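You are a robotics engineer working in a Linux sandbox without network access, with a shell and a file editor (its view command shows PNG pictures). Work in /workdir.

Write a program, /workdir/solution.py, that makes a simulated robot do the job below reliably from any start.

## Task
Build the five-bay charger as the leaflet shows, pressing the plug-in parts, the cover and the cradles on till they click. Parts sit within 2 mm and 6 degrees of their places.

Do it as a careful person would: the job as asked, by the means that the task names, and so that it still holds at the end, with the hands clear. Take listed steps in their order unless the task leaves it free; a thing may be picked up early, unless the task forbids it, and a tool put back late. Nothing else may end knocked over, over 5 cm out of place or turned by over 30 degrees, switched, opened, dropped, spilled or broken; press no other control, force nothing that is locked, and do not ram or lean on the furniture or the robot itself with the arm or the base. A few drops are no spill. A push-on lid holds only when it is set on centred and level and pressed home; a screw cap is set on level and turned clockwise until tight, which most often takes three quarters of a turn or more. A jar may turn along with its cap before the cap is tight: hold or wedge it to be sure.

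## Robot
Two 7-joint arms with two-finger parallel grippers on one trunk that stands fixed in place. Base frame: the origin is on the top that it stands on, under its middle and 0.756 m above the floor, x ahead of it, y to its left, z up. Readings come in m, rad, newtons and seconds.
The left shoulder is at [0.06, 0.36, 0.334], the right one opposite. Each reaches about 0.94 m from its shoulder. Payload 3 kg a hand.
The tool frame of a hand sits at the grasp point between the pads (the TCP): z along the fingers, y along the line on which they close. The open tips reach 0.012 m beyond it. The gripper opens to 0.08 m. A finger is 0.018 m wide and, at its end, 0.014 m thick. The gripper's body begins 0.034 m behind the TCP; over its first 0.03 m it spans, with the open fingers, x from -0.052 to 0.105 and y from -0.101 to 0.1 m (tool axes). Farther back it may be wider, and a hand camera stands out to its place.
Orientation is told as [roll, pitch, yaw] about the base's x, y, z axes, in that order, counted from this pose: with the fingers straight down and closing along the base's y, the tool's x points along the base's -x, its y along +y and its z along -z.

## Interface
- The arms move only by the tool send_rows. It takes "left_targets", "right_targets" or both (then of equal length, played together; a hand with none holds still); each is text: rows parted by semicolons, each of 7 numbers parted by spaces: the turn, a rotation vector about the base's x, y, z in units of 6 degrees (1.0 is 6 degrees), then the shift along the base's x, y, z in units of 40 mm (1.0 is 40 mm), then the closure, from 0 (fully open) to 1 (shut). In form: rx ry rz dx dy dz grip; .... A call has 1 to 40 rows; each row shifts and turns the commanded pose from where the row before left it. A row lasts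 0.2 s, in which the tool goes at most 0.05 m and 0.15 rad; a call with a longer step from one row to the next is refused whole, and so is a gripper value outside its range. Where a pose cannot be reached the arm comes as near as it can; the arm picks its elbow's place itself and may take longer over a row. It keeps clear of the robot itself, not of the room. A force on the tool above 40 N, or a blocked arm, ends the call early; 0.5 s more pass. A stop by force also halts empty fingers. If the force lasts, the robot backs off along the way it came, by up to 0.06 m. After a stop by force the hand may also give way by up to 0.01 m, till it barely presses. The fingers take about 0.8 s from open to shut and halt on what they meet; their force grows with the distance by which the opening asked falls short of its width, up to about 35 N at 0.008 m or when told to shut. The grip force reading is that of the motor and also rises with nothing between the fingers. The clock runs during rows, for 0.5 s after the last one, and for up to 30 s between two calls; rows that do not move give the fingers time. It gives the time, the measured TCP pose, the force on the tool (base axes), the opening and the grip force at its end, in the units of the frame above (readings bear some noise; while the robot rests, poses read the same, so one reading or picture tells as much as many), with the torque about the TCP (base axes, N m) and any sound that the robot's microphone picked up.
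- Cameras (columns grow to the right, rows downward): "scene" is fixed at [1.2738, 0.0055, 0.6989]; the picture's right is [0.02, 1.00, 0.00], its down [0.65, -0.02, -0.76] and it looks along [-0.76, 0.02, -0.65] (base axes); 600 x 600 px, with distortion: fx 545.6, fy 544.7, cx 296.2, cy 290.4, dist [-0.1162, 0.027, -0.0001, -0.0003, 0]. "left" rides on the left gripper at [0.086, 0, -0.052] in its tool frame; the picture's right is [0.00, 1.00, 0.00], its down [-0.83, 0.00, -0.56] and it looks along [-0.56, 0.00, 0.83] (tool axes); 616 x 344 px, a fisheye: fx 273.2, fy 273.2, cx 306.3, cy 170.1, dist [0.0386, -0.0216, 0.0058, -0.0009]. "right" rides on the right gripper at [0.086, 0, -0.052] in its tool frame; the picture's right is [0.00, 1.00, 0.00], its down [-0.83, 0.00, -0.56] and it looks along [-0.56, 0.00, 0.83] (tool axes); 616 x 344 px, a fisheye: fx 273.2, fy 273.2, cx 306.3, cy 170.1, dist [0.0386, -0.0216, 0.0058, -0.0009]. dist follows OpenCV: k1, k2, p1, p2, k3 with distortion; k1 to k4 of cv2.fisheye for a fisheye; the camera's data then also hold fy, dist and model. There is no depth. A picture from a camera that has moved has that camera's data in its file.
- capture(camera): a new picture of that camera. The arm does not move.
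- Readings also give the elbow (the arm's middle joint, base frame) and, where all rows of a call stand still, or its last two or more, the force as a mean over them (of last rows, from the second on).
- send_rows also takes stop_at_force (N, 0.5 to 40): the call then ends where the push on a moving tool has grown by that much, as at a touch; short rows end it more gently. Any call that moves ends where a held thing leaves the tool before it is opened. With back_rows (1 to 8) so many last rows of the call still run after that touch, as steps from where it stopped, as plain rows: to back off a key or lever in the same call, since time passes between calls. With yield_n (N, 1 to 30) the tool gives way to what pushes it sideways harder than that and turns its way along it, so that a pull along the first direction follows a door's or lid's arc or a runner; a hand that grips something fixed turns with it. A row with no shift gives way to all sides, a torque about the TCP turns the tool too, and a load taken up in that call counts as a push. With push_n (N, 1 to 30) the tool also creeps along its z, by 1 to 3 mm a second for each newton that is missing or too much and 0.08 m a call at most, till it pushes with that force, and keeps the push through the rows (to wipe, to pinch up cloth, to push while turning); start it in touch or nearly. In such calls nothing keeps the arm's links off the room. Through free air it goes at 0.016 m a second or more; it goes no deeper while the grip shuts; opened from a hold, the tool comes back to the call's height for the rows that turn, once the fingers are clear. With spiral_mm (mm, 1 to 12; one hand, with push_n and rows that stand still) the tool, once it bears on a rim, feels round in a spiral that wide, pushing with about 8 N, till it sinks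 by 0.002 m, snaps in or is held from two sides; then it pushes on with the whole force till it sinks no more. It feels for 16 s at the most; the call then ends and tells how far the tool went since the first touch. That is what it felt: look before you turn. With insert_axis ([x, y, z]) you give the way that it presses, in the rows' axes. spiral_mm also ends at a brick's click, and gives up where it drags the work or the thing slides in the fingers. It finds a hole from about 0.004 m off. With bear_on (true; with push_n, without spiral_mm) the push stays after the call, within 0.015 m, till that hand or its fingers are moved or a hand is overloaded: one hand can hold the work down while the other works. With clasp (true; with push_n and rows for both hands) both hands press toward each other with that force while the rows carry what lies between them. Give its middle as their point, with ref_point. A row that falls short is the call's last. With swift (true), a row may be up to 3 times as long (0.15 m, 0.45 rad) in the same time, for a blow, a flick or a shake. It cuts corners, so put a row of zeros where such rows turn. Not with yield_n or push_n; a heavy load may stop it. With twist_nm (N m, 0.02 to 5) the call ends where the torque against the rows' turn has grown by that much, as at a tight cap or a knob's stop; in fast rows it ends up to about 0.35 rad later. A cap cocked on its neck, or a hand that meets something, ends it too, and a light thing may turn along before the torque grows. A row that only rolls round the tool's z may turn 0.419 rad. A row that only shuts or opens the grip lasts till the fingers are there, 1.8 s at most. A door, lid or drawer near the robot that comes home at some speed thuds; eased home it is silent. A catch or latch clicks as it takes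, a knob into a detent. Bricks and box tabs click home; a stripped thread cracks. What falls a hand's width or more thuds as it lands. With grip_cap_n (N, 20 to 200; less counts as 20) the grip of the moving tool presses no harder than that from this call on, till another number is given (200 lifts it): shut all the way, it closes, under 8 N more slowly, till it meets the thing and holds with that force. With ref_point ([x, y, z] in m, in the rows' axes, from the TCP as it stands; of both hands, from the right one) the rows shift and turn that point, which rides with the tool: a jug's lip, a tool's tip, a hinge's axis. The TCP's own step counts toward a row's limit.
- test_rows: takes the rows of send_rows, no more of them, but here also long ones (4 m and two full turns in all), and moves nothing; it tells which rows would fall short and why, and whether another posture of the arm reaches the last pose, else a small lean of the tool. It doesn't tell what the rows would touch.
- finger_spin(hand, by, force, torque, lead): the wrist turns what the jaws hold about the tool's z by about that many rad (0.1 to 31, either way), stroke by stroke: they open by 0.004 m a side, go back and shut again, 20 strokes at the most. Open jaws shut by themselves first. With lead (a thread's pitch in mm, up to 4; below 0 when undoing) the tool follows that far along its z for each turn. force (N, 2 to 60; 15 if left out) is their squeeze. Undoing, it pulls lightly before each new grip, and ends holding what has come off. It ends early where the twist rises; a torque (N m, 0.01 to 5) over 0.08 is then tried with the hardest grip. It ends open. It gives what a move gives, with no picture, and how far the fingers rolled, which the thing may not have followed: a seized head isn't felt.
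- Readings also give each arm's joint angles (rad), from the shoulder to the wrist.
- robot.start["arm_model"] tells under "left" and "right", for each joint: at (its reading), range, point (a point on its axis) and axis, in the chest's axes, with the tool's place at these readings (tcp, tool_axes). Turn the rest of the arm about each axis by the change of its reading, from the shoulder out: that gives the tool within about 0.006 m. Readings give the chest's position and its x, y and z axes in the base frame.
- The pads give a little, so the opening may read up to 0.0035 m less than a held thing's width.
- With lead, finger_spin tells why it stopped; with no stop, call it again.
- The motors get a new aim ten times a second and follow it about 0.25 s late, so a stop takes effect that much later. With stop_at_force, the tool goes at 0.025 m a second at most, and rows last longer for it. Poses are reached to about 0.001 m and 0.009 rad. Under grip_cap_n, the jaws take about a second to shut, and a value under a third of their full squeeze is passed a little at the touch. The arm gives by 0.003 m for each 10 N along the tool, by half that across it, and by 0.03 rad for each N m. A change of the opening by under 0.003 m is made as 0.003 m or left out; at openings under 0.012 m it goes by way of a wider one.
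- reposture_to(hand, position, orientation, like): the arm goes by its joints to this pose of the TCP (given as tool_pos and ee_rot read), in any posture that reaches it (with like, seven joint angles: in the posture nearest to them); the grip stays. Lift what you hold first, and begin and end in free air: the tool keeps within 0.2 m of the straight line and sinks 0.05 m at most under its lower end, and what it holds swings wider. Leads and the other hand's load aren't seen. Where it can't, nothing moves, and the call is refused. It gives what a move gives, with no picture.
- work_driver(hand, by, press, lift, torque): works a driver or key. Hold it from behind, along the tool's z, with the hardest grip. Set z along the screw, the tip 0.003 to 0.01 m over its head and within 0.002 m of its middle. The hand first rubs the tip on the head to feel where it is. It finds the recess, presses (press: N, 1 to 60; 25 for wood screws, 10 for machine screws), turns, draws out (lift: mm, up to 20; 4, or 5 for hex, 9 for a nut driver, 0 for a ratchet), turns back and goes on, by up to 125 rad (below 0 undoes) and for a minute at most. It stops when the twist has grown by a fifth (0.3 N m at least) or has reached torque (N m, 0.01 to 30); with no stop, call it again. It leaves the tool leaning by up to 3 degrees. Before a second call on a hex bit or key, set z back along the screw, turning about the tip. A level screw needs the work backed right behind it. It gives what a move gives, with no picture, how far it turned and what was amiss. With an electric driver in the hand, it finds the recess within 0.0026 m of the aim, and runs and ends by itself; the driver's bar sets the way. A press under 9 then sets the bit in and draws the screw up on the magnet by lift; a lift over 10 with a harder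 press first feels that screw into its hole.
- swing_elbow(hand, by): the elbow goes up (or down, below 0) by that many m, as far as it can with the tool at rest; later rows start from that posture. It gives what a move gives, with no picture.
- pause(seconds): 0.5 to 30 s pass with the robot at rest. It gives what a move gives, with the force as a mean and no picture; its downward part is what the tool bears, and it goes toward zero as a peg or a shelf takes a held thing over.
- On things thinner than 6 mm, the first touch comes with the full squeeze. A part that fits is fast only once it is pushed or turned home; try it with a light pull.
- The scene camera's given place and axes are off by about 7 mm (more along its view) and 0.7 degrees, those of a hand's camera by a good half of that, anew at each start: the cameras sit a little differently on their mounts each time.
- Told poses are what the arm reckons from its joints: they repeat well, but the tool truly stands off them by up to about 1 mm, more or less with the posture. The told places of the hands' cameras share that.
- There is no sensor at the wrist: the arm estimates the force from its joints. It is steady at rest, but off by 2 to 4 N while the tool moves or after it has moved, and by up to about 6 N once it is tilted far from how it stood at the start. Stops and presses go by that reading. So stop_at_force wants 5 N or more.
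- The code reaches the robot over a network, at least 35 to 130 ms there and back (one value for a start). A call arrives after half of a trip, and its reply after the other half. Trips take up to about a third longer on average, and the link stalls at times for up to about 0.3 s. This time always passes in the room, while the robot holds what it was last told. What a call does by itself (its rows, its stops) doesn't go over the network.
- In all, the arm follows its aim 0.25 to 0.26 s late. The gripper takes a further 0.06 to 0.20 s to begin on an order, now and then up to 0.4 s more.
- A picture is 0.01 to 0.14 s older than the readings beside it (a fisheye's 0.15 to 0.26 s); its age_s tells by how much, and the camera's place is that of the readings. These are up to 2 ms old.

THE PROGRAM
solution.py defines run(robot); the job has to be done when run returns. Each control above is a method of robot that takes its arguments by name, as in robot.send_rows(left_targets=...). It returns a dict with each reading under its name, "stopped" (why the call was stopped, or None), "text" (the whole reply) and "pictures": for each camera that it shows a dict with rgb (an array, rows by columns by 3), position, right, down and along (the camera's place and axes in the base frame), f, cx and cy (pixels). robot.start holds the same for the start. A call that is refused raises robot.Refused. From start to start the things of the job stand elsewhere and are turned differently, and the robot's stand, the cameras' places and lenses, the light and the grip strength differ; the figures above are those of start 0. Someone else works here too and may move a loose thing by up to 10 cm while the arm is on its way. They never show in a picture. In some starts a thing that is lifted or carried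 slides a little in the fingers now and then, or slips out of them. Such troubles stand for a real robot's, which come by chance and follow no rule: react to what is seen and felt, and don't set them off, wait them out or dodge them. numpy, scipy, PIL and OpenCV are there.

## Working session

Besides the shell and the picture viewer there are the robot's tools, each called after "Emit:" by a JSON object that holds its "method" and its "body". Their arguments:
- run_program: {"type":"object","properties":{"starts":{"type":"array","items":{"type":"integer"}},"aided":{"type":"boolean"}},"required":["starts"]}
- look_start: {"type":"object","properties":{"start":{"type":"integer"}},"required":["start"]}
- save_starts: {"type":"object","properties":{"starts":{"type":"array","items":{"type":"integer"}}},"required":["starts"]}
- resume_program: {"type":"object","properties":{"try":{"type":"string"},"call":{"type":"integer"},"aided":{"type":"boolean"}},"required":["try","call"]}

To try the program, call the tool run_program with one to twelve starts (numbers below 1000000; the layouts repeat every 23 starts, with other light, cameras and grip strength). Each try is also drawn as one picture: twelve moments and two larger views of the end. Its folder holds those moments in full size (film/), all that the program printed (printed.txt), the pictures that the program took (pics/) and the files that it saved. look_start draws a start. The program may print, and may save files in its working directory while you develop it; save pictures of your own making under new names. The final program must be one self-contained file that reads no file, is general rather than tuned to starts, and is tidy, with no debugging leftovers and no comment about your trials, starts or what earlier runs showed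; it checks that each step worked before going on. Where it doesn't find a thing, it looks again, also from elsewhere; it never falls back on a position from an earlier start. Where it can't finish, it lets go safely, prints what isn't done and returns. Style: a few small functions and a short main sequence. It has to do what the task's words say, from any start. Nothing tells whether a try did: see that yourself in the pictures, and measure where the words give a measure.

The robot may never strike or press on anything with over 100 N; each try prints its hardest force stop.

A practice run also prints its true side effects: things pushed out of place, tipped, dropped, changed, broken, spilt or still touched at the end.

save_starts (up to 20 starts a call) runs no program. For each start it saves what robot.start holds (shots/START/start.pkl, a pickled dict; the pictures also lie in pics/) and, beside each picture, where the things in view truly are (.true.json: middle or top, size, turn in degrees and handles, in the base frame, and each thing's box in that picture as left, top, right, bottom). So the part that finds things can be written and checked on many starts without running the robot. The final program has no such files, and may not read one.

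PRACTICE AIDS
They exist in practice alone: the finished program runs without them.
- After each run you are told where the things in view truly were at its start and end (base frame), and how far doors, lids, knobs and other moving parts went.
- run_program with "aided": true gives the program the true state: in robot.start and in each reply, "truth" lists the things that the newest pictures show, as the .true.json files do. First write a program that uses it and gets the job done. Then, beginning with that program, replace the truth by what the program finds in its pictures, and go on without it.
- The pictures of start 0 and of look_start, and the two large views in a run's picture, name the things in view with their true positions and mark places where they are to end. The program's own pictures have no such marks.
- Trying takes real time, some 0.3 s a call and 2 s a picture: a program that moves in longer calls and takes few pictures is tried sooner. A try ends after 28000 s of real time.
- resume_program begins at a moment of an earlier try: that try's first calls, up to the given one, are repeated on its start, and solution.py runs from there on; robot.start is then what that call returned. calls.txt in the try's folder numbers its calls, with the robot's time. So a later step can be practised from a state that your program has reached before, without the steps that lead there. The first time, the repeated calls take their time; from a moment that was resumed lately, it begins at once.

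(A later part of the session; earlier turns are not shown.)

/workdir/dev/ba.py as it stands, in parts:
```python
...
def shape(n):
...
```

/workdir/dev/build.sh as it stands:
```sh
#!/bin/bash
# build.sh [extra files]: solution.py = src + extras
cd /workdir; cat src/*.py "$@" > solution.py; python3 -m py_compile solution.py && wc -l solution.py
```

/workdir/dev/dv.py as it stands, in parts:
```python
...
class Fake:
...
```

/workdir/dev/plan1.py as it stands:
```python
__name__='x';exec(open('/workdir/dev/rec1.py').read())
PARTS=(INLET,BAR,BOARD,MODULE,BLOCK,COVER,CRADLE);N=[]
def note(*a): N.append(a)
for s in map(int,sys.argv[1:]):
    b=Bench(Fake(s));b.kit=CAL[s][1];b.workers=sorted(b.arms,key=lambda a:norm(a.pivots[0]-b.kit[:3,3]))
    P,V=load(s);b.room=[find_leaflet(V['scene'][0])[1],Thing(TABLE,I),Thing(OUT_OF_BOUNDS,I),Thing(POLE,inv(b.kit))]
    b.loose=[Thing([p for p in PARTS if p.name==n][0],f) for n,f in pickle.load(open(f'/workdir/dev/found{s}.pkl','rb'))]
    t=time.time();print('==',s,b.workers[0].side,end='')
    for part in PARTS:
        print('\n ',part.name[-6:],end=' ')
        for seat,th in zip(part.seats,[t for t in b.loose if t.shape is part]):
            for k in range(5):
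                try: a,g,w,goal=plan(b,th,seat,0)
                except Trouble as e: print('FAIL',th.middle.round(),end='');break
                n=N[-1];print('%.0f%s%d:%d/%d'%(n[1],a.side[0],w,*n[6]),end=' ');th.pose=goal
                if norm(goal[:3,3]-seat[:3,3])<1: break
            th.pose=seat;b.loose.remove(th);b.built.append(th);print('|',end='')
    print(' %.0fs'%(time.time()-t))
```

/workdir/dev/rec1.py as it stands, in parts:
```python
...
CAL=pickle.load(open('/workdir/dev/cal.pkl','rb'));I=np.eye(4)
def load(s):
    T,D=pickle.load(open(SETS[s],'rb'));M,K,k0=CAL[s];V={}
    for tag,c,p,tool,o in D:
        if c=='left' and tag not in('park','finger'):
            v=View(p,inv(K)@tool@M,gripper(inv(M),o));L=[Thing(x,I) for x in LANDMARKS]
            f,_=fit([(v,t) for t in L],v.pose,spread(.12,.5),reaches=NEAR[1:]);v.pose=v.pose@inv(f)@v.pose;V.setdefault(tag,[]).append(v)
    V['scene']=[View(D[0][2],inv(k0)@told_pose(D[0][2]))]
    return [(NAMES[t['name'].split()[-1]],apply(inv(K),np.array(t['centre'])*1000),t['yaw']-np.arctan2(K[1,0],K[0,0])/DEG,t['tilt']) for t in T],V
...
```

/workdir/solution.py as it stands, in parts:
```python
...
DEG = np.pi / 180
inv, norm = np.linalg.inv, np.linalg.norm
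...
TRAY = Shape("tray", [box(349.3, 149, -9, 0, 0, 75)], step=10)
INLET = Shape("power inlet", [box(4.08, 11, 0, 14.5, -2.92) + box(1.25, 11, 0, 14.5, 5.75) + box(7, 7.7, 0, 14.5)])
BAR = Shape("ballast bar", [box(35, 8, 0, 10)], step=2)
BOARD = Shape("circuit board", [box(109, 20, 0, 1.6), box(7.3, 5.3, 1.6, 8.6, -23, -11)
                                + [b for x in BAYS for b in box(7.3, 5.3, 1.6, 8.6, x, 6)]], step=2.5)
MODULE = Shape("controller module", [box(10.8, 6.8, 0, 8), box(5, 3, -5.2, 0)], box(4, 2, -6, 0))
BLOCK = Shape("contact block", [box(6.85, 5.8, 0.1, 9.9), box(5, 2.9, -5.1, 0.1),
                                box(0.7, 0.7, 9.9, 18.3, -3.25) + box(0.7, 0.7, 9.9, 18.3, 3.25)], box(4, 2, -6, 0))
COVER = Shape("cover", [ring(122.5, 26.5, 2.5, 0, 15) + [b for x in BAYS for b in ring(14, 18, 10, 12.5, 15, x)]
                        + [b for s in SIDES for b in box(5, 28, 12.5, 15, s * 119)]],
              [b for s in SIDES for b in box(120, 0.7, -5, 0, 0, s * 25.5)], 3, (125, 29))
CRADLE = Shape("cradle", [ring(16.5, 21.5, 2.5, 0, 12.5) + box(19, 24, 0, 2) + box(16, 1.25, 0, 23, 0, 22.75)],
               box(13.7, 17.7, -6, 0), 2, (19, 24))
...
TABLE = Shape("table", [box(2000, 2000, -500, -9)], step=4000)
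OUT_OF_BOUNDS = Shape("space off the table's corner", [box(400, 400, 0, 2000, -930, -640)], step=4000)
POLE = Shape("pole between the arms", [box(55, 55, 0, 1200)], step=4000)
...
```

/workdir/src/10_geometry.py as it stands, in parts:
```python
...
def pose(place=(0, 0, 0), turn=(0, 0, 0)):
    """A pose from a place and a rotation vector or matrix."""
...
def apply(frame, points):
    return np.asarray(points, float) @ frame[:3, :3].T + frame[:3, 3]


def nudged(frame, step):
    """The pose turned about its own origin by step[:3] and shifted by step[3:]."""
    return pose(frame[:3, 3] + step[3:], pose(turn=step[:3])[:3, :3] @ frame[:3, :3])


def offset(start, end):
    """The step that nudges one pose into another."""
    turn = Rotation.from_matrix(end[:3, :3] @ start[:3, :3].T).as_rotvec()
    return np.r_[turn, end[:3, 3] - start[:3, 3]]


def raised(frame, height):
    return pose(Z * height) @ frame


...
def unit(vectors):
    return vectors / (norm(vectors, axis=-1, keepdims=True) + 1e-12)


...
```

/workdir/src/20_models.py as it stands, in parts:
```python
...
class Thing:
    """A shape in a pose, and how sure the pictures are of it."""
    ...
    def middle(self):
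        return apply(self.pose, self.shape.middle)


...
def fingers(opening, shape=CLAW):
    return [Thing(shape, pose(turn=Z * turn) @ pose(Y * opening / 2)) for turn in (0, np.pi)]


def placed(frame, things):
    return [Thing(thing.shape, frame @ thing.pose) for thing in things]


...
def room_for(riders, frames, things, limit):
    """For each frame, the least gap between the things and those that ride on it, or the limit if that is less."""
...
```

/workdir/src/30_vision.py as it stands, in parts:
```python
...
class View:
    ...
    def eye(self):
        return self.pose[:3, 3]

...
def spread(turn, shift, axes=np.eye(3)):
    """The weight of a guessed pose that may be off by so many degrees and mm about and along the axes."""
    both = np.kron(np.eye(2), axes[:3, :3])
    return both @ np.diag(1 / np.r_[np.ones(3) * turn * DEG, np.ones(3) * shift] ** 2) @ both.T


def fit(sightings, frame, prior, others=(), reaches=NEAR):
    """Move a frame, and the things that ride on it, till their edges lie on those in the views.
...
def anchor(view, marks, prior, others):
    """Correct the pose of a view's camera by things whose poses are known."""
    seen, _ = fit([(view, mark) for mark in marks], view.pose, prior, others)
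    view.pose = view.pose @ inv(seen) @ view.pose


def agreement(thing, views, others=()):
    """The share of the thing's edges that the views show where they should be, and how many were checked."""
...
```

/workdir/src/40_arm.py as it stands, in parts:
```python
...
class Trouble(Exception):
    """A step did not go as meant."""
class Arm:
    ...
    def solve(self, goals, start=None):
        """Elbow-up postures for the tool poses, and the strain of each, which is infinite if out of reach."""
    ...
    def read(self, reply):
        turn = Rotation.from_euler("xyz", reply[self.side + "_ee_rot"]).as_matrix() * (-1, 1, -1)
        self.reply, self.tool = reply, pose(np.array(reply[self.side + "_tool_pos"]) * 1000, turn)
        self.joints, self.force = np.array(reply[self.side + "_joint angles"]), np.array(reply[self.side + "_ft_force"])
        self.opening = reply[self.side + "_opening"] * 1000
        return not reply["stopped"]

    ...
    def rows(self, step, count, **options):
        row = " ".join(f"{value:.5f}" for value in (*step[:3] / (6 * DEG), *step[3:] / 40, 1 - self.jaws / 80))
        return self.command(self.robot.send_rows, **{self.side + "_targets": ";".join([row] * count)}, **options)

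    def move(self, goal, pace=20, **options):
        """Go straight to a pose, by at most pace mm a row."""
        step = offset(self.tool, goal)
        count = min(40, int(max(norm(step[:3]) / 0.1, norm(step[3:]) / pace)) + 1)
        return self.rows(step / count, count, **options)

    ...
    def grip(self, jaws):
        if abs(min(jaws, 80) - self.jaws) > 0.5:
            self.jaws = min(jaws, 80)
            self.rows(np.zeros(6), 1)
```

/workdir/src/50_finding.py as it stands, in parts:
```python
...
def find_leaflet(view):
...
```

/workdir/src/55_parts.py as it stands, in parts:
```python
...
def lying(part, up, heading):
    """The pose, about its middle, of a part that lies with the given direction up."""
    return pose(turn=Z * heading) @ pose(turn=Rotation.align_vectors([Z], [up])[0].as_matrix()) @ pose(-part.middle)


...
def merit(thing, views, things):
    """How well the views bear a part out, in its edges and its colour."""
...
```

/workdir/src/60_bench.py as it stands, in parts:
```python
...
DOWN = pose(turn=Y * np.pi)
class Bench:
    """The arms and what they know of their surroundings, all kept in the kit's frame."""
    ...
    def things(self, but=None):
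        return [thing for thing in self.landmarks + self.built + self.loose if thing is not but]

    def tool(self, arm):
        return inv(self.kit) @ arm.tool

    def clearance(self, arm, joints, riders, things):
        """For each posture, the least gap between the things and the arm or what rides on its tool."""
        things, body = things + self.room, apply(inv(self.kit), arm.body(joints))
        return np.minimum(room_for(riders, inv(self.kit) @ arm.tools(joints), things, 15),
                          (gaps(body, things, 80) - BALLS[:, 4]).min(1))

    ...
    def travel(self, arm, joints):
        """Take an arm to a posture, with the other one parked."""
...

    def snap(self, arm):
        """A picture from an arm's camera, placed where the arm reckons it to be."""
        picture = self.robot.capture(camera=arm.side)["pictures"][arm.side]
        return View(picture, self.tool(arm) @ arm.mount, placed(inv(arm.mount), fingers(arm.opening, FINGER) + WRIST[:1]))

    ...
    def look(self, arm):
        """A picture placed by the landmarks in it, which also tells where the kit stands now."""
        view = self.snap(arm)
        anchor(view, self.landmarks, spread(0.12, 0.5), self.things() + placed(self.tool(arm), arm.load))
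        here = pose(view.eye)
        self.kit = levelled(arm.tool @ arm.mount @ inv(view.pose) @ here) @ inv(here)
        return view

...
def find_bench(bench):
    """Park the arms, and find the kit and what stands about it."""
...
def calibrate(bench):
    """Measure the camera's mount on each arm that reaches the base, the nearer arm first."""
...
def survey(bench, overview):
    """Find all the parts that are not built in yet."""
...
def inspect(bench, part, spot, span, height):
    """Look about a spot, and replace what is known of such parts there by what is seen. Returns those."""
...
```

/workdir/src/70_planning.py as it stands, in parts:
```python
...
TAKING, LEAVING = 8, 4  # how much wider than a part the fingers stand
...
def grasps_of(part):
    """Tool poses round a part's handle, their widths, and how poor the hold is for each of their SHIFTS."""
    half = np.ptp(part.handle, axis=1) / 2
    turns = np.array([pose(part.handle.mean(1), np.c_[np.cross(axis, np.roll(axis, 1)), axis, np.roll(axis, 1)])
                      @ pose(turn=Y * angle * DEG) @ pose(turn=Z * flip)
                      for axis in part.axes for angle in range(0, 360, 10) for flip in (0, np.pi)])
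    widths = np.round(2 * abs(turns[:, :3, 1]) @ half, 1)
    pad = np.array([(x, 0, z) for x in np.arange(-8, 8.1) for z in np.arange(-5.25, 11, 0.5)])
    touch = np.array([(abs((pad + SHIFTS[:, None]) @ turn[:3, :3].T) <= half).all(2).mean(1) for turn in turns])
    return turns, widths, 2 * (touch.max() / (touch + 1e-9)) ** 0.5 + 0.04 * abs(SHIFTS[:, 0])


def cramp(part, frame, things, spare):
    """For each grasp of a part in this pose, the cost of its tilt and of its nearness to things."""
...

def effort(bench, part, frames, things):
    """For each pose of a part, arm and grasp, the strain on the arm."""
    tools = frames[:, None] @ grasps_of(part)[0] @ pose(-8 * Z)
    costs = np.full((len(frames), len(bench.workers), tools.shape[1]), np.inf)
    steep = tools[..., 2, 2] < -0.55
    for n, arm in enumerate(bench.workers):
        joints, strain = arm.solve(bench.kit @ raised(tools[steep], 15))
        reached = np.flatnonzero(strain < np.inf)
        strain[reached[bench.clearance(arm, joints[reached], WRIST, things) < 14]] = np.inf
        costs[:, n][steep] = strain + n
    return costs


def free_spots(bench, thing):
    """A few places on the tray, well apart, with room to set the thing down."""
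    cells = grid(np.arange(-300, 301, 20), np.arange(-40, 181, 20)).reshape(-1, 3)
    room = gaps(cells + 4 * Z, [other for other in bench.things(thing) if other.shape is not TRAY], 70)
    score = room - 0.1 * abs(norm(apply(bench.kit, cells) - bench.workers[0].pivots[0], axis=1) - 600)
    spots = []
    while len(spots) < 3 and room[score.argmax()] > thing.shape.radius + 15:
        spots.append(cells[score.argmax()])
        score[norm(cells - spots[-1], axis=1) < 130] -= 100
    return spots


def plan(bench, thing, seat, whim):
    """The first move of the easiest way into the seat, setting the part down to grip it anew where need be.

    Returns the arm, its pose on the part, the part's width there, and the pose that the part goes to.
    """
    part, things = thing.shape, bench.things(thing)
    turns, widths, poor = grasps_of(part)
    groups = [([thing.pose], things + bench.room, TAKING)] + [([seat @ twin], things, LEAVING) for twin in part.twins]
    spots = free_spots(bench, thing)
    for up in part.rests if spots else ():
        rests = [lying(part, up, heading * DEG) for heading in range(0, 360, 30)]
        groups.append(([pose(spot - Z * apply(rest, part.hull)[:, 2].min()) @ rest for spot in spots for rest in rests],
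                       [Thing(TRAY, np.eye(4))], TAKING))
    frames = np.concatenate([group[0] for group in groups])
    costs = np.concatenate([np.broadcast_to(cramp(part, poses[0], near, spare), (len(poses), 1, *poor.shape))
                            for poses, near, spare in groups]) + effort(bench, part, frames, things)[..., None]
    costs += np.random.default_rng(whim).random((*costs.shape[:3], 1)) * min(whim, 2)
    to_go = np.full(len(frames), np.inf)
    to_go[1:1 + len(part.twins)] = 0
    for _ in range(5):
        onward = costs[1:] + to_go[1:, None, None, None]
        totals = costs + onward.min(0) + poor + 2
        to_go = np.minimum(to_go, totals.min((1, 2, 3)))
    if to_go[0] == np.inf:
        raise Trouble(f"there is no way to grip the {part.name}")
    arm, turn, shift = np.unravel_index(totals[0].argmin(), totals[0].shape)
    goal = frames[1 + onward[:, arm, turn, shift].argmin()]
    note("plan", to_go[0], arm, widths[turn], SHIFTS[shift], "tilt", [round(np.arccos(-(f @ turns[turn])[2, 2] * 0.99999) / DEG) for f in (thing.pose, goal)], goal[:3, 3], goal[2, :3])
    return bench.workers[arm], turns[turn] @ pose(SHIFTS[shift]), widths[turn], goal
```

```bash
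cd /workdir && cat > /tmp/t.py <<'E'
import sys;sys.argv=['x']
exec(open('/workdir/dev/plan1.py').read())
s=6
b=Bench(Fake(s));b.kit=CAL[s][1];b.workers=b.arms
P,V=load(s);b.room=[find_leaflet(V['scene'][0])[1],Thing(TABLE,I),Thing(OUT_OF_BOUNDS,I),Thing(POLE,inv(b.kit))]
b.loose=[Thing([p for p in PARTS if p.name==n][0],f) for n,f in pickle.load(open(f'/workdir/dev/found{s}.pkl','rb'))]
b.built=[Thing(p,p.seats[0]) for p in (BOARD,MODULE)];b.loose=[t for t in b.loose if t.shape in(BLOCK,COVER,CRADLE)]
turns,w,poor=grasps_of(BLOCK)
R=np.min([cramp(BLOCK,raised(lying(BLOCK,u,0),h),[Thing(TRAY,I)],8) for u,h in((Y,6),(-Y,6),(X,7),(-X,7))],0)
for f in BLOCK.seats:
    c=cramp(BLOCK,f,b.things(),4);e=effort(b,BLOCK,f[None],b.things())[0];print(f[:3,3])
    for n in range(144):
        to=f@turns[n];t=c[n]+R[n]+poor[n]
        if np.isfinite(R[n]).any() and to[2,2]<-.55: print('  ',n,to[:3,2].round(2),'cam',to[2,0].round(2),np.isfinite(c[n]).sum(),np.isfinite(t).sum(),t.min().round(1),SHIFTS[t.argmin()],e[:,n])
E
python3 /tmp/t.py
```

```text
[-92.    6.   21.6]
   44 [ 0.   -0.77 -0.64] cam -0.77 0 0 inf [ -9.   0. -16.] [inf inf]
   45 [ 0.   -0.77 -0.64] cam 0.77 65 24 7.5 [ -1.5   0.  -14. ] [2.73 1.13]
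   46 [ 0.   -0.64 -0.77] cam -0.64 56 11 6.4 [  3.   0. -13.] [inf inf]
   47 [ 0.   -0.64 -0.77] cam 0.64 73 28 6.4 [ -3.   0. -13.] [1.04 1.11]
   63 [ 0.    0.64 -0.77] cam -0.64 19 19 6.7 [  6.   0. -13.] [inf inf]
   65 [ 0.    0.77 -0.64] cam -0.77 1 1 13.0 [  7.5   0.  -16. ] [inf inf]
   98 [ 0.77  0.   -0.64] cam -0.77 0 0 inf [ -9.   0. -16.] [inf inf]
   100 [ 0.64  0.   -0.77] cam -0.64 55 13 6.9 [  1.5   0.  -15. ] [inf inf]
   117 [-0.64  0.   -0.77] cam -0.64 0 0 inf [ -9.   0. -16.] [inf inf]
   119 [-0.77  0.   -0.64] cam -0.77 0 0 inf [ -9.   0. -16.] [inf inf]
[-46.    6.   21.6]
   44 [ 0.   -0.77 -0.64] cam -0.77 0 0 inf [ -9.   0. -16.] [inf inf]
   45 [ 0.   -0.77 -0.64] cam 0.77 60 24 7.5 [ -1.5   0.  -14. ] [1.73 1.12]
   46 [ 0.   -0.64 -0.77] cam -0.64 52 11 6.4 [  3.   0. -13.] [inf inf]
   47 [ 0.   -0.64 -0.77] cam 0.64 69 28 6.4 [ -3.   0. -13.] [0.85 1.09]
   63 [ 0.    0.64 -0.77] cam -0.64 35 0 inf [ -9.   0. -16.] [0.39 1.08]
   65 [ 0.    0.77 -0.64] cam -0.77 33 0 inf [ -9.   0. -16.] [inf inf]
   98 [ 0.77  0.   -0.64] cam -0.77 0 0 inf [ -9.   0. -16.] [inf inf]
   100 [ 0.64  0.   -0.77] cam -0.64 53 13 6.9 [  1.5   0.  -15. ] [inf inf]
   117 [-0.64  0.   -0.77] cam -0.64 0 0 inf [ -9.   0. -16.] [inf inf]
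   119 [-0.77  0.   -0.64] cam -0.77 0 0 inf [ -9.   0. -16.] [inf inf]
[ 0.   6.  21.6]
   44 [ 0.   -0.77 -0.64] cam -0.77 0 0 inf [ -9.   0. -16.] [inf inf]
   45 [ 0.   -0.77 -0.64] cam 0.77 60 24 7.5 [ -1.5   0.  -14. ] [1.09 1.11]
   46 [ 0.   -0.64 -0.77] cam -0.64 52 11 6.4 [  3.   0. -13.] [inf inf]
   47 [ 0.   -0.64 -0.77] cam 0.64 69 28 6.4 [ -3.   0. -13.] [0.75 1.08]
   63 [ 0.    0.64 -0.77] cam -0.64 35 0 inf [ -9.   0. -16.] [0.67 1.07]
   65 [ 0.    0.77 -0.64] cam -0.77 33 0 inf [ -9.   0. -16.] [inf inf]
   98 [ 0.77  0.   -0.64] cam -0.77 0 0 inf [ -9.   0. -16.] [inf inf]
   100 [ 0.64  0.   -0.77] cam -0.64 0 0 inf [ -9.   0. -16.] [inf inf]
   117 [-0.64  0.   -0.77] cam -0.64 0 0 inf [ -9.   0. -16.] [inf inf]
   119 [-0.77  0.   -0.64] cam -0.77 0 0 inf [ -9.   0. -16.] [inf inf]
[46.   6.  21.6]
   44 [ 0.   -0.77 -0.64] cam -0.77 0 0 inf [ -9.   0. -16.] [inf inf]
   45 [ 0.   -0.77 -0.64] cam 0.77 65 24 7.5 [ -1.5   0.  -14. ] [0.83 1.09]
   46 [ 0.   -0.64 -0.77] cam -0.64 56 11 6.4 [  3.   0. -13.] [inf inf]
   47 [ 0.   -0.64 -0.77] cam 0.64 73 28 6.4 [ -3.   0. -13.] [0.65 1.07]
   63 [ 0.    0.64 -0.77] cam -0.64 73 28 6.4 [  3.   0. -13.] [1.06 1.06]
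   65 [ 0.    0.77 -0.64] cam -0.77 66 25 7.5 [  1.5   0.  -14. ] [inf inf]
   98 [ 0.77  0.   -0.64] cam -0.77 0 0 inf [ -9.   0. -16.] [inf inf]
   100 [ 0.64  0.   -0.77] cam -0.64 0 0 inf [ -9.   0. -16.] [inf inf]
   117 [-0.64  0.   -0.77] cam -0.64 53 11 7.0 [  1.5   0.  -14. ] [0.04  inf]
   119 [-0.77  0.   -0.64] cam -0.77 0 0 inf [ -9.   0. -16.] [inf inf]
[92.   6.  21.6]
   44 [ 0.   -0.77 -0.64] cam -0.77 0 0 inf [ -9.   0. -16.] [inf inf]
   45 [ 0.   -0.77 -0.64] cam 0.77 65 24 7.5 [ -1.5   0.  -14. ] [0.73 1.46]
   46 [ 0.   -0.64 -0.77] cam -0.64 56 11 6.4 [  3.   0. -13.] [inf inf]
   47 [ 0.   -0.64 -0.77] cam 0.64 73 28 6.4 [ -3.   0. -13.] [0.55 1.08]
   63 [ 0.    0.64 -0.77] cam -0.64 73 28 6.4 [  3.   0. -13.] [1.69 1.35]
   65 [ 0.    0.77 -0.64] cam -0.77 65 24 7.5 [  1.5   0.  -14. ] [inf inf]
   98 [ 0.77  0.   -0.64] cam -0.77 0 0 inf [ -9.   0. -16.] [inf inf]
   100 [ 0.64  0.   -0.77] cam -0.64 0 0 inf [ -9.   0. -16.] [inf inf]
   117 [-0.64  0.   -0.77] cam -0.64 54 13 6.9 [  1.5   0.  -15. ] [inf inf]
   119 [-0.77  0.   -0.64] cam -0.77 0 0 inf [ -9.   0. -16.] [inf inf]
```

```bash
cd /workdir && python3 - <<'E'
p='src/70_planning.py';s=open(p).read()
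a=s.index('def effort(');b=s.index('def free_spots')
s=s[:a]+'''def effort(bench, part, frames, things):
    """For each pose of a part, arm and grasp, the strain on the arm; infinite where the hand comes near the things."""
    tools = frames[:, None] @ grasps_of(part)[0] @ pose(-10 * Z)
    costs = np.full((len(frames), len(bench.workers), tools.shape[1]), np.inf)
    clear = tools[..., 2, 2] < -0.55
    clear[clear] = room_for(WRIST + fingers(40), tools[clear], things, 9) > 8
    for n, arm in enumerate(bench.workers if clear.any() else ()):
        joints, strain = arm.solve(bench.kit @ raised(tools[clear], 15))
        costs[:, n][clear] = np.where(bench.clearance(arm, joints, WRIST, things) > 12, strain + n, np.inf)
    return costs


'''+s[b:]
a=s.index('def plan(');b=s.index('    costs += np.random')
s=s[:a]+'''def plan(bench, thing, seats, whim):
    """The first move of the easiest way into one of the seats, setting the part down to grip it anew where need be.

    Returns the arm, its pose on the part, the part's width there, and the pose that the part goes to.
    """
    part, things = thing.shape, bench.things(thing)
    turns, widths, poor = grasps_of(part)
    frames = [thing.pose] + [seat @ twin for seat in seats for twin in part.twins]
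    cramps = [cramp(part, frame, things + bench.room, TAKING if frame is thing.pose else LEAVING) for frame in frames]
    efforts, to_go = [effort(bench, part, np.array(frames), [])], [np.inf] + [0] * (len(frames) - 1)
    spots = free_spots(bench, thing)
    for up in part.rests if spots else ():
        rests = [lying(part, up, heading * DEG) for heading in range(0, 360, 30)]
        rests = [pose(spot - Z * apply(rest, part.hull)[:, 2].min()) @ rest for spot in spots for rest in rests]
        cramps += [cramp(part, rests[0], [Thing(TRAY, np.eye(4))], TAKING)] * len(rests)
        efforts.append(effort(bench, part, np.array(rests), [other for other in things if other.shape is not TRAY]))
        frames, to_go = frames + rests, to_go + [np.inf] * len(rests)
    costs, to_go = np.array(cramps)[:, None] + np.concatenate(efforts)[..., None], np.array(to_go)
'''+s[b:]
s=s.replace('''    to_go = np.full(len(frames), np.inf)
    to_go[1:1 + len(part.twins)] = 0
''','')
open(p,'w').write(s)
p='dev/plan1.py';s=open(p).read()
a=s.index("        for seat,th in zip")
s=s[:a]+'''        seats=list(part.seats)
        for th in [t for t in b.loose if t.shape is part]:
            for k in range(5):
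                try: a,g,w,goal=plan(b,th,seats,0)
                except Trouble as e: print('FAIL',th.middle.round(),end='');goal=seats[0];break
                n=N[-1];print('%.0f%s%d:%d/%d'%(n[1],a.side[0],w,*n[6]),end=' ');th.pose=goal
                if min(norm(goal[:3,3]-x[:3,3]) for x in seats)<1: break
            seats=[x for x in seats if norm(goal[:3,3]-x[:3,3])>1];th.pose=goal;b.loose.remove(th);b.built.append(th);print('|',end='')
    print(' %.0fs'%(time.time()-t))
'''
open(p,'w').write(s)
p='src/60_bench.py';s=open(p).read()
s=s.replace('''    def snap(self''','''    def reach(self, arm, tool):
        self.travel(arm, arm.solve((self.kit @ tool)[None])[0][0])

    def snap(self''')
open(p,'w').write(s)
E
cat > dev/x1.py <<'E'

np.set_printoptions(suppress=True,linewidth=250,precision=2)
import pickle,time
_NOTES=open('notes.txt','w');_LOG=[]
def note(*a): print('[%d]'%(len(_LOG)-1),*[np.round(x,2) if isinstance(x,(float,np.ndarray)) else x for x in a],file=_NOTES,flush=True)
def o6(a,b):
    e=offset(a,b);e[:3]/=DEG;return e
def kit_truth(T):
    b=[t for t in T if 'board' in t['name']][0];return pose(np.array(b['centre'])*1000,Z*b['yaw']*DEG)@pose((0,-93,-12.3))
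E
cat > dev/rec.py <<'E'

class _Rec:
    def __init__(s,r): s._r=r; s.start=r.start; s.Refused=r.Refused; _LOG.append(('start',{},r.start))
    def __getattr__(s,n):
        f=getattr(s._r,n)
        def g(**k):
            try: o=f(**k)
            except s.Refused as e: note('REFUSED',n,str(e)); _LOG.append((n,k,{'refused':str(e)})); raise
            _LOG.append((n,k,{**o,'pictures':{c:{**p,'rgb':cv2.imencode('.png',p['rgb'])[1]} for c,p in o.get('pictures',{}).items()}}))
            if o.get('stopped'): note('STOP',o['stopped'])
            if o.get('sound'): note('SOUND',o['sound'])
            return o
        return g
_run=run
def run(robot):
    r=_Rec(robot);t=time.time()
    try: _run(r)
    finally: note('time',time.time()-t,time.process_time());pickle.dump(_LOG,open('log.pkl','wb'))
E
cat > dev/x3.py <<'E'

def run(robot):
    b=Bench(robot);ov=find_bench(b);calibrate(b);survey(b,ov);a=b.workers[0]
    spot=free_spots(b,[t for t in b.loose if t.shape is BLOCK][0]);note(spot)
    a.grip(14)
    for tilt in (0,25,45,-25):
      for head in range(90,450,90):
        T=pose((-10,-55,22),Z*head*DEG)@DOWN@pose(turn=Y*tilt*DEG)
        q,e=a.solve((b.kit@raised(T,-6))[None])
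        if e[0]<2 and b.clearance(a,q,WRIST,b.things())[0]>7 and room_for(fingers(14),raised(T,-10)[None],[t for t in b.things() if t.shape is not TRAY],9)[0]>2: break
      else: note('none',tilt);continue
      b.reach(a,raised(T,60));v=b.look(a);note('tilt',tilt,head,'cam',T[2,0],o6(b.tool(a),v.pose@inv(a.mount)))
      a.move(b.kit@raised(T,-5));v=b.look(a);note('  at',o6(b.tool(a),v.pose@inv(a.mount)),b.tool(a)[2,3],a.force)
      f0=a.force[2]
      for i in range(14):
        a.rows(np.r_[0,0,0,0,0,-.7],1);note('   z',b.tool(a)[2,3],a.force)
        if a.force[2]-f0>11: break
      a.move(raised(a.tool,50))
    note(a.reply['text']);note(list(a.reply))
E
bash dev/build.sh dev/x1.py dev/x3.py dev/rec.py
```

```text
1063 solution.py
```

Emit:
{"method": "run_program", "body": {"starts": [6], "aided": true}}

```text
start 6: the program ran to its end; ended at 153 s after 110 calls; force stops 0; side effects: none; picture: runs/010_start6/film.png
truly, at the start (base frame, m): power inlet middle [0.268, 0.021, 0.007], turned -11.0 degrees; ballast bar middle [0.339, 0.064, 0.004], turned -93.0 degrees; ballast bar middle [0.596, 0.311, 0.004], turned 85.0 degrees; charger circuit board middle [0.531, 0.126, 0.012], turned 41.0 degrees; contact block middle [0.779, 0.076, -0.004], turned 9.0 degrees; contact block middle [0.807, 0.179, 0.005], turned 14.0 degrees; contact block middle [0.826, 0.316, 0.005], turned 31.0 degrees; contact block middle [0.784, 0.238, 0.005], turned 21.0 degrees; contact block middle [0.784, 0.131, 0.005], turned 23.0 degrees; controller module middle [0.82, 0.352, -0.003], turned -56.0 degrees; charger cover middle [0.476, 0.19, 0.013], turned 41.0 degrees; charger cradle middle [0.563, -0.065, 0.014], turned -83.0 degrees;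 charger cradle middle [0.32, -0.038, 0.014], turned -27.0 degrees; charger cradle middle [0.41, -0.212, 0.011], turned -11.0 degrees; charger cradle middle [0.234, -0.052, 0.014], turned 63.0 degrees; charger cradle middle [0.398, 0.002, 0.014], turned -35.0 degrees
truly, at the end (base frame, m): power inlet middle [0.268, 0.021, 0.007], turned -11.0 degrees; ballast bar middle [0.339, 0.064, 0.004], turned -93.0 degrees; ballast bar middle [0.597, 0.311, 0.004], turned 85.0 degrees; charger circuit board middle [0.531, 0.126, 0.012], turned 41.0 degrees; contact block middle [0.779, 0.076, -0.004], turned 9.0 degrees; contact block middle [0.807, 0.179, 0.005], turned 14.0 degrees; contact block middle [0.827, 0.316, 0.005], turned 31.0 degrees; contact block middle [0.784, 0.238, 0.005], turned 21.0 degrees; contact block middle [0.784, 0.131, 0.005], turned 23.0 degrees; controller module middle [0.82, 0.352, -0.003], turned -56.0 degrees; charger cover middle [0.476, 0.19, 0.013], turned 41.0 degrees; charger cradle middle [0.563, -0.065, 0.014], turned -83.0 degrees; charger cradle middle [0.32, -0.038, 0.014], turned -27.0 degrees; charger cradle middle [0.41, -0.212, 0.011], turned -11.0 degrees; charger cradle middle [0.234, -0.052, 0.014], turned 63.0 degrees; charger cradle middle [0.398, 0.002, 0.014], turned -35.0 degrees
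```

```bash
cd /workdir; grep -v survey runs/010_start6/notes.txt | sed 's/^\[[0-9]*\]    z/z/' | tr '\n' ' ' | sed 's/tilt/\ntilt/g' | cut -c1-2500
```

```text
[17] cal left 0.46 [-0.   -0.    0.   -6.02  0.02  5.28] [ 0.    0.   -0.    4.06 -1.74 -4.27] [30] cal right 0.52 [ 0.   -0.02 -0.   -0.3   0.06 -6.62] [0.   0.   0.   1.06 0.28 1.13] [61] [array([-240.,    0.,    0.]), array([240., 140.,   0.])] [64] 
tilt 0 90 cam -0.0 [-0.18 -0.13  0.    0.11 -0.15 -0.25] [66]   at [-0.02  0.11 -0.   -0.09 -0.02 -0.03] 17.37 [ 1.2  1.  -0.2] z 16.37 [ 1.2  1.  -0.2] z 16.57 [ 1.3  1.  -0.4] z 15.47 [ 1.2  1.1 -0.1] z 14.27 [ 1.2  1.1 -0.2] z 14.47 [ 1.1  1.  -0.2] z 13.17 [ 0.9  1.3 -0.3] z 12.27 [1.3 1.4 0. ] z 12.37 [1.2 1.4 0. ] z 11.97 [1.1 1.7 1.4] z 11.97 [0.7 2.  2.5] z 11.97 [-0.3  2.5  4.7] z 11.97 [-1.2  3.1  6.7] z 11.97 [-2.1  3.7  8.9] z 11.97 [-2.2  3.5  8.9] [83] 
tilt 25 270 cam 0.42 [-0.01  0.01 -0.   -0.01 -0.02  0.01] [85]   at [ 0.    0.06  0.   -0.08  0.   -0.  ] 16.76 [ 1.3  0.1 -0.2] z 15.16 [ 1.1 -0.1 -0.3] z 14.36 [ 1.4 -0.1  0.4] z 14.46 [ 1.4 -0.1  0.3] z 14.26 [0.8 0.3 2.6] z 14.26 [-0.8  1.5  5.6] z 14.26 [-0.8  1.5  5.9] z 14.26 [-2.2  2.2  8.3] z 14.26 [-3.3  3.1 10.8] z 14.26 [-3.3  2.8 10.9] [95] none 45 [97] 
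tilt -25 90 cam -0.42 [-0.09 -0.12  0.    0.02 -0.01 -0.14] [99]   at [-0.05 -0.17  0.    0.03 -0.01 -0.08] 16.28 [ 1.4  1.  -0.2] z 14.98 [ 1.6  0.9 -0.5] z 15.18 [ 1.7  0.9 -0.7] z 14.18 [ 1.5  0.9 -0.1] z 14.18 [0.6 1.8 2. ] z 14.18 [-0.8  2.7  4.5] z 14.18 [-0.6  2.4  4.8] z 14.18 [-1.9  3.3  7.2] z 14.18 [-3.   4.2  9.6] z 14.18 [-2.9  4.   9.7] z 14.18 [-4.1  5.  12. ] [110] clock: 152.7 left_tool_pos: [0.6193, 0.0077, 0.0582] left_ee_rot: [-0.002, -0.436, 2.283] left_ft_force: [1.1, 0.5, -1.3] left_wrist_torque: [0.11, 0.07, -0.04] left_opening: 0.0142 left_grasp_force: 0.1 left_joint angles: [0.569, 0.97, 0.038, 1.237, -0.147, 1.36, -3.342] left_elbow: [0.3169, 0.192, 0.444] right_tool_pos: [0.437, -0.2221, 0.6697] right_ee_rot: [0.002, -0.003, 0.349] right_ft_force: [-0.3, -0.1, -0.5] right_wrist_torque: [0.0, -0.14, -0.01] right_opening: 0.08 right_grasp_force: 0.0 right_joint angles: [0.347, -0.302, 0.002, 1.503, 0.002, 1.937, 0.002] right_elbow: [0.0451, -0.365, 0.66] left joints allow a turn about the tool's z of: [0.349, -5.76] chest position: [0.0, 0.0001, 0.334] chest axes: [[1.0, 0.0, 0.0], [0.0, 1.0, 0.0], [0.0, 0.0, 1.0]] [110] ['stopped', 'text', 'clock', 'left_tool_pos', 'left_ee_rot', 'left_ft_force', 'left_wrist_torque', 'left_opening', 'left_grasp_force', 'left_joint angles', 'left_elbow', 'right_tool_pos', 'right_ee_rot', 'right_ft_force', 'right_wrist_torque', 'right_opening', 'right_grasp_force', 'right_joint angles', 'right_elbow', "left joints allow a turn about the tool's z of", 'chest position', 'chest axes', 'truth', 'pictures'] [110] time 152.92 32.79 
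```

```bash
cd /workdir && sed -i 's/np.arange(-5.25, 11, 0.5)/np.arange(-5.25, 12, 0.5)/' src/70_planning.py
cat > src/80_skills.py <<'E'


# ---------------------------------------------------------------- handling a part

def hover(tool, height):
    """The tool drawn up in the plane of its pads."""
    return pose(unit(Z - tool[:3, 1] * tool[2, 1]) * height) @ tool


def locate(bench, part, near):
    """The loose part of this kind that lies nearest to a spot, measured from close by."""
    for search in range(4):
        known = [thing.middle for thing in bench.loose if thing.shape is part]
        if known:
            near = min(known, key=lambda middle: norm(middle - near))
            found = inspect(bench, part, near, 16, 110 + 40 * (part.radius > 100))
            if found:
                return found[0]
        if search % 2 or not inspect(bench, part, near, 140, 230):
            survey(bench, find_bench(bench))
    raise Trouble(f"no loose {part.name} is to be seen")


def pick(bench, arm, thing, grasp, width):
    part = thing.shape
    arm.grip(width + TAKING)
    bench.reach(arm, hover(thing.pose @ grasp, 25))
    view = bench.look(arm)
    seen, _ = fit([(view, thing)], thing.pose, spread(0.5, 0.5), bench.things())
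    note("last look", o6(thing.pose, seen), merit(Thing(part, seen), [view], bench.things(thing)), thing.merit)
    if merit(Thing(part, seen), [view], bench.things(thing)) < 0.3:
        raise Trouble(f"the {part.name} no longer lies where it was")
    thing.pose = seen
    if not arm.move(bench.kit @ seen @ grasp, 4, stop_at_force=8):
        raise Trouble(f"the fingers met something beside the {part.name}")
    arm.grip(0)
    held = inv(bench.tool(arm)) @ seen
    note("gripped", width, arm.opening, arm.reply[arm.side + "_grasp_force"], o6(inv(grasp), held), arm.force)
    if not -5 < arm.opening - width < 1.5:
        arm.grip(width + TAKING)
        raise Trouble(f"the fingers missed the {part.name}")
    arm.load = [Thing(part, nudged(inv(grasp), offset(inv(grasp), held) * (0, 1, 0, 1, 0, 1)))]
    bench.loose.remove(thing)
    arm.move(raised(arm.tool, 30), 6)


def check_load(bench, arm, view):
    """Measure anew how the part sits in the fingers."""
    tool = view.pose @ inv(arm.mount)
    thing, = placed(tool, arm.load)
    middle = thing.pose @ pose(thing.shape.handle.mean(1))
    seen, _ = fit([(view, thing)], middle, spread((0.5, 3, 0.5), (0.5, 0.3, 0.5), tool), bench.things())
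    thing.pose = seen @ inv(middle) @ thing.pose
    score = merit(thing, [view], bench.things())
    note("load", o6(inv(tool) @ middle, inv(tool) @ seen), score, arm.opening)
    arm.load = placed(inv(tool), [thing])


def release(bench, arm, width):
    """Let go of the part and lift the hand clear. Returns the part where it was left."""
    thing, = placed(bench.tool(arm), arm.load)
    arm.grip(width + LEAVING)
    arm.load = []
    bench.loose.append(thing)
    arm.move(hover(arm.tool, 35), 7)
    return thing


def set_down(bench, arm, rest):
    bench.reach(arm, raised(rest, 25) @ inv(arm.load[0].pose))
    check_load(bench, arm, bench.look(arm))
    arm.move(bench.kit @ raised(rest, 0.5) @ inv(arm.load[0].pose), 3, stop_at_force=8)


def line_up(bench, arm, seat):
    """Bring the part just over its seat. Returns the pose of the tool at which it will be home."""
    part = arm.load[0].shape
    host = next(thing for thing in bench.things() if thing.shape is part.host)
    bench.reach(arm, raised(seat, part.depth + 15) @ inv(arm.load[0].pose))
    for _ in range(5):
        view = bench.look(arm)
        before = view.pose
        anchor(view, [host], spread((0.12, 0.12, 0.5), (1, 1, 0.3)), bench.things() + placed(bench.tool(arm), arm.load))
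        check_load(bench, arm, view)
        miss = offset(view.pose @ inv(arm.mount) @ arm.load[0].pose, raised(seat, part.depth + 3))
        home = arm.tool @ arm.mount @ inv(view.pose) @ seat @ inv(arm.load[0].pose)
        note("line", miss * np.r_[[1 / DEG] * 3, 1, 1, 1], "host", o6(seat, before @ inv(view.pose) @ seat), agreement(host, [view], bench.things() + placed(bench.tool(arm), arm.load)))
        if norm(miss[3:5]) + abs(miss[2]) * part.radius < 0.5 and abs(miss[5]) < 1.5:
            break
        arm.move(raised(home, part.depth + 3), 4, stop_at_force=8)
    return home


def insert(bench, arm, seat):
    part = arm.load[0].shape
    home = line_up(bench, arm, seat)
    arm.move(raised(arm.tool, home[2, 3] - arm.tool[2, 3] - 1), 0.8, stop_at_force=6)
    note("down", o6(home, arm.tool), arm.force)
    if arm.tool[2, 3] - home[2, 3] > part.depth - 1.5:
        arm.rows(np.zeros(6), 5, push_n=15, spiral_mm=3, insert_axis=[0, 0, -1])
        note("spiral", o6(home, arm.tool), arm.force, extra(arm.reply))
    arm.rows(np.zeros(6), 12, push_n=28 if part.snaps else 10, insert_axis=[0, 0, -1])
    note("push", o6(home, arm.tool), arm.force, extra(arm.reply))


def build_in(bench, part):
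    near = np.zeros(3)
    for attempt in range(6):
        seats = [seat for seat in part.seats if not any(thing.pose is seat for thing in bench.built)]
        try:
            thing = locate(bench, part, near)
            arm, grasp, width, goal = plan(bench, thing, seats, 0)
            seat = min(seats, key=lambda seat: norm((seat - goal)[:3, 3]))
            pick(bench, arm, thing, grasp, width)
            if norm((seat - goal)[:3, 3]) > 1:
                set_down(bench, arm, goal)
                near = release(bench, arm, width).middle
                continue
            insert(bench, arm, goal)
            thing = release(bench, arm, width)
            views = bench.views(thing.middle, 110)
            thing.pose, _ = fit([(view, thing) for view in views], thing.pose, spread(5, 2), bench.things())
            note("SEATED", part.name, o6(goal, thing.pose), merit(thing, views, bench.things()))
            bench.loose.remove(thing)
            bench.built.append(Thing(part, seat))
            return
        except Trouble as trouble:
            note("TROUBLE", trouble)
            if any(arm.load for arm in bench.arms):
                raise
            for arm in bench.workers:
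                if bench.tool(arm)[2, 3] < 60:
                    arm.move(raised(arm.tool, 40), 8)


def run(robot):
    bench = Bench(robot)
    overview = find_bench(bench)
    calibrate(bench)
    survey(bench, overview)
    for part in (INLET, BAR, BOARD, MODULE, BLOCK, COVER, CRADLE):
        for _ in part.seats:
            build_in(bench, part)
E
cat >> dev/x1.py <<'E'
def extra(r): return [l for l in r['text'].split('\n') if not l.startswith(('left_','right_','chest','clock','left joints','right joints'))]
E
python3 - <<'E'
p='/workdir/dev/rec.py';s=open(p).read()
s=s.replace("""            if o.get('stopped'): note('STOP',o['stopped'])
            if o.get('sound'): note('SOUND',o['sound'])
""","""            if n!='capture' and extra(o): note('TEXT',extra(o),{k:v for k,v in o.items() if not k.startswith(('left','right','chest','clock','text','truth','pictures'))})
""")
open(p,'w').write(s)
E
sed -i 's/, extra(arm.reply))/)/' src/80_skills.py; bash dev/build.sh dev/x1.py dev/rec.py
```

```text
1187 solution.py
```

Emit:
{"method": "run_program", "body": {"starts": [6], "aided": true}}

```text
start 6: the program ran to its end; ended at 1013 s after 681 calls; force stops 0; side effects: none; picture: runs/011_start6/film.png
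truly, at the start (base frame, m): power inlet middle [0.268, 0.021, 0.007], turned -11.0 degrees; ballast bar middle [0.339, 0.064, 0.004], turned -93.0 degrees; ballast bar middle [0.596, 0.311, 0.004], turned 85.0 degrees; charger circuit board middle [0.531, 0.126, 0.012], turned 41.0 degrees; contact block middle [0.779, 0.076, -0.004], turned 9.0 degrees; contact block middle [0.807, 0.179, 0.005], turned 14.0 degrees; contact block middle [0.826, 0.316, 0.005], turned 31.0 degrees; contact block middle [0.784, 0.238, 0.005], turned 21.0 degrees; contact block middle [0.784, 0.131, 0.005], turned 23.0 degrees; controller module middle [0.82, 0.352, -0.003], turned -56.0 degrees; charger cover middle [0.476, 0.19, 0.013], turned 41.0 degrees; charger cradle middle [0.563, -0.065, 0.014], turned -83.0 degrees; charger cradle middle [0.32, -0.038, 0.014], turned -27.0 degrees; charger cradle middle [0.41, -0.212, 0.011], turned -11.0 degrees; charger cradle middle [0.234, -0.052, 0.014], turned 63.0 degrees; charger cradle middle [0.398, 0.002, 0.014], turned -35.0 degrees
truly, at the end (base frame, m): power inlet middle [0.684, 0.135, 0.012], turned 40.0 degrees; charger circuit board middle [0.592, 0.056, 0.017], turned 41.0 degrees; contact block middle [0.518, 0.001, 0.029], turned -141.0 degrees; contact block middle [0.827, 0.316, 0.005], turned 31.0 degrees; contact block middle [0.784, 0.238, 0.005], turned 21.0 degrees; charger cover middle [0.556, 0.026, 0.025], turned 40.0 degrees; charger cradle middle [0.665, 0.117, 0.043], turned 41.0 degrees; charger cradle middle [0.591, 0.056, 0.045], turned 40.0 degrees; charger cradle middle [0.556, 0.026, 0.045], turned 40.0 degrees; charger cradle middle [0.52, -0.003, 0.045], turned 39.0 degrees; charger cradle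 middle [0.626, 0.085, 0.045], turned 40.0 degrees; charger kit pallet middle [0.543, 0.113, -0.001], turned 41.0 degrees; charger base middle [0.593, 0.056, 0.009], turned 41.0 degrees; charger leaflet middle [0.362, 0.323, 0.123], turned 41.0 degrees
```

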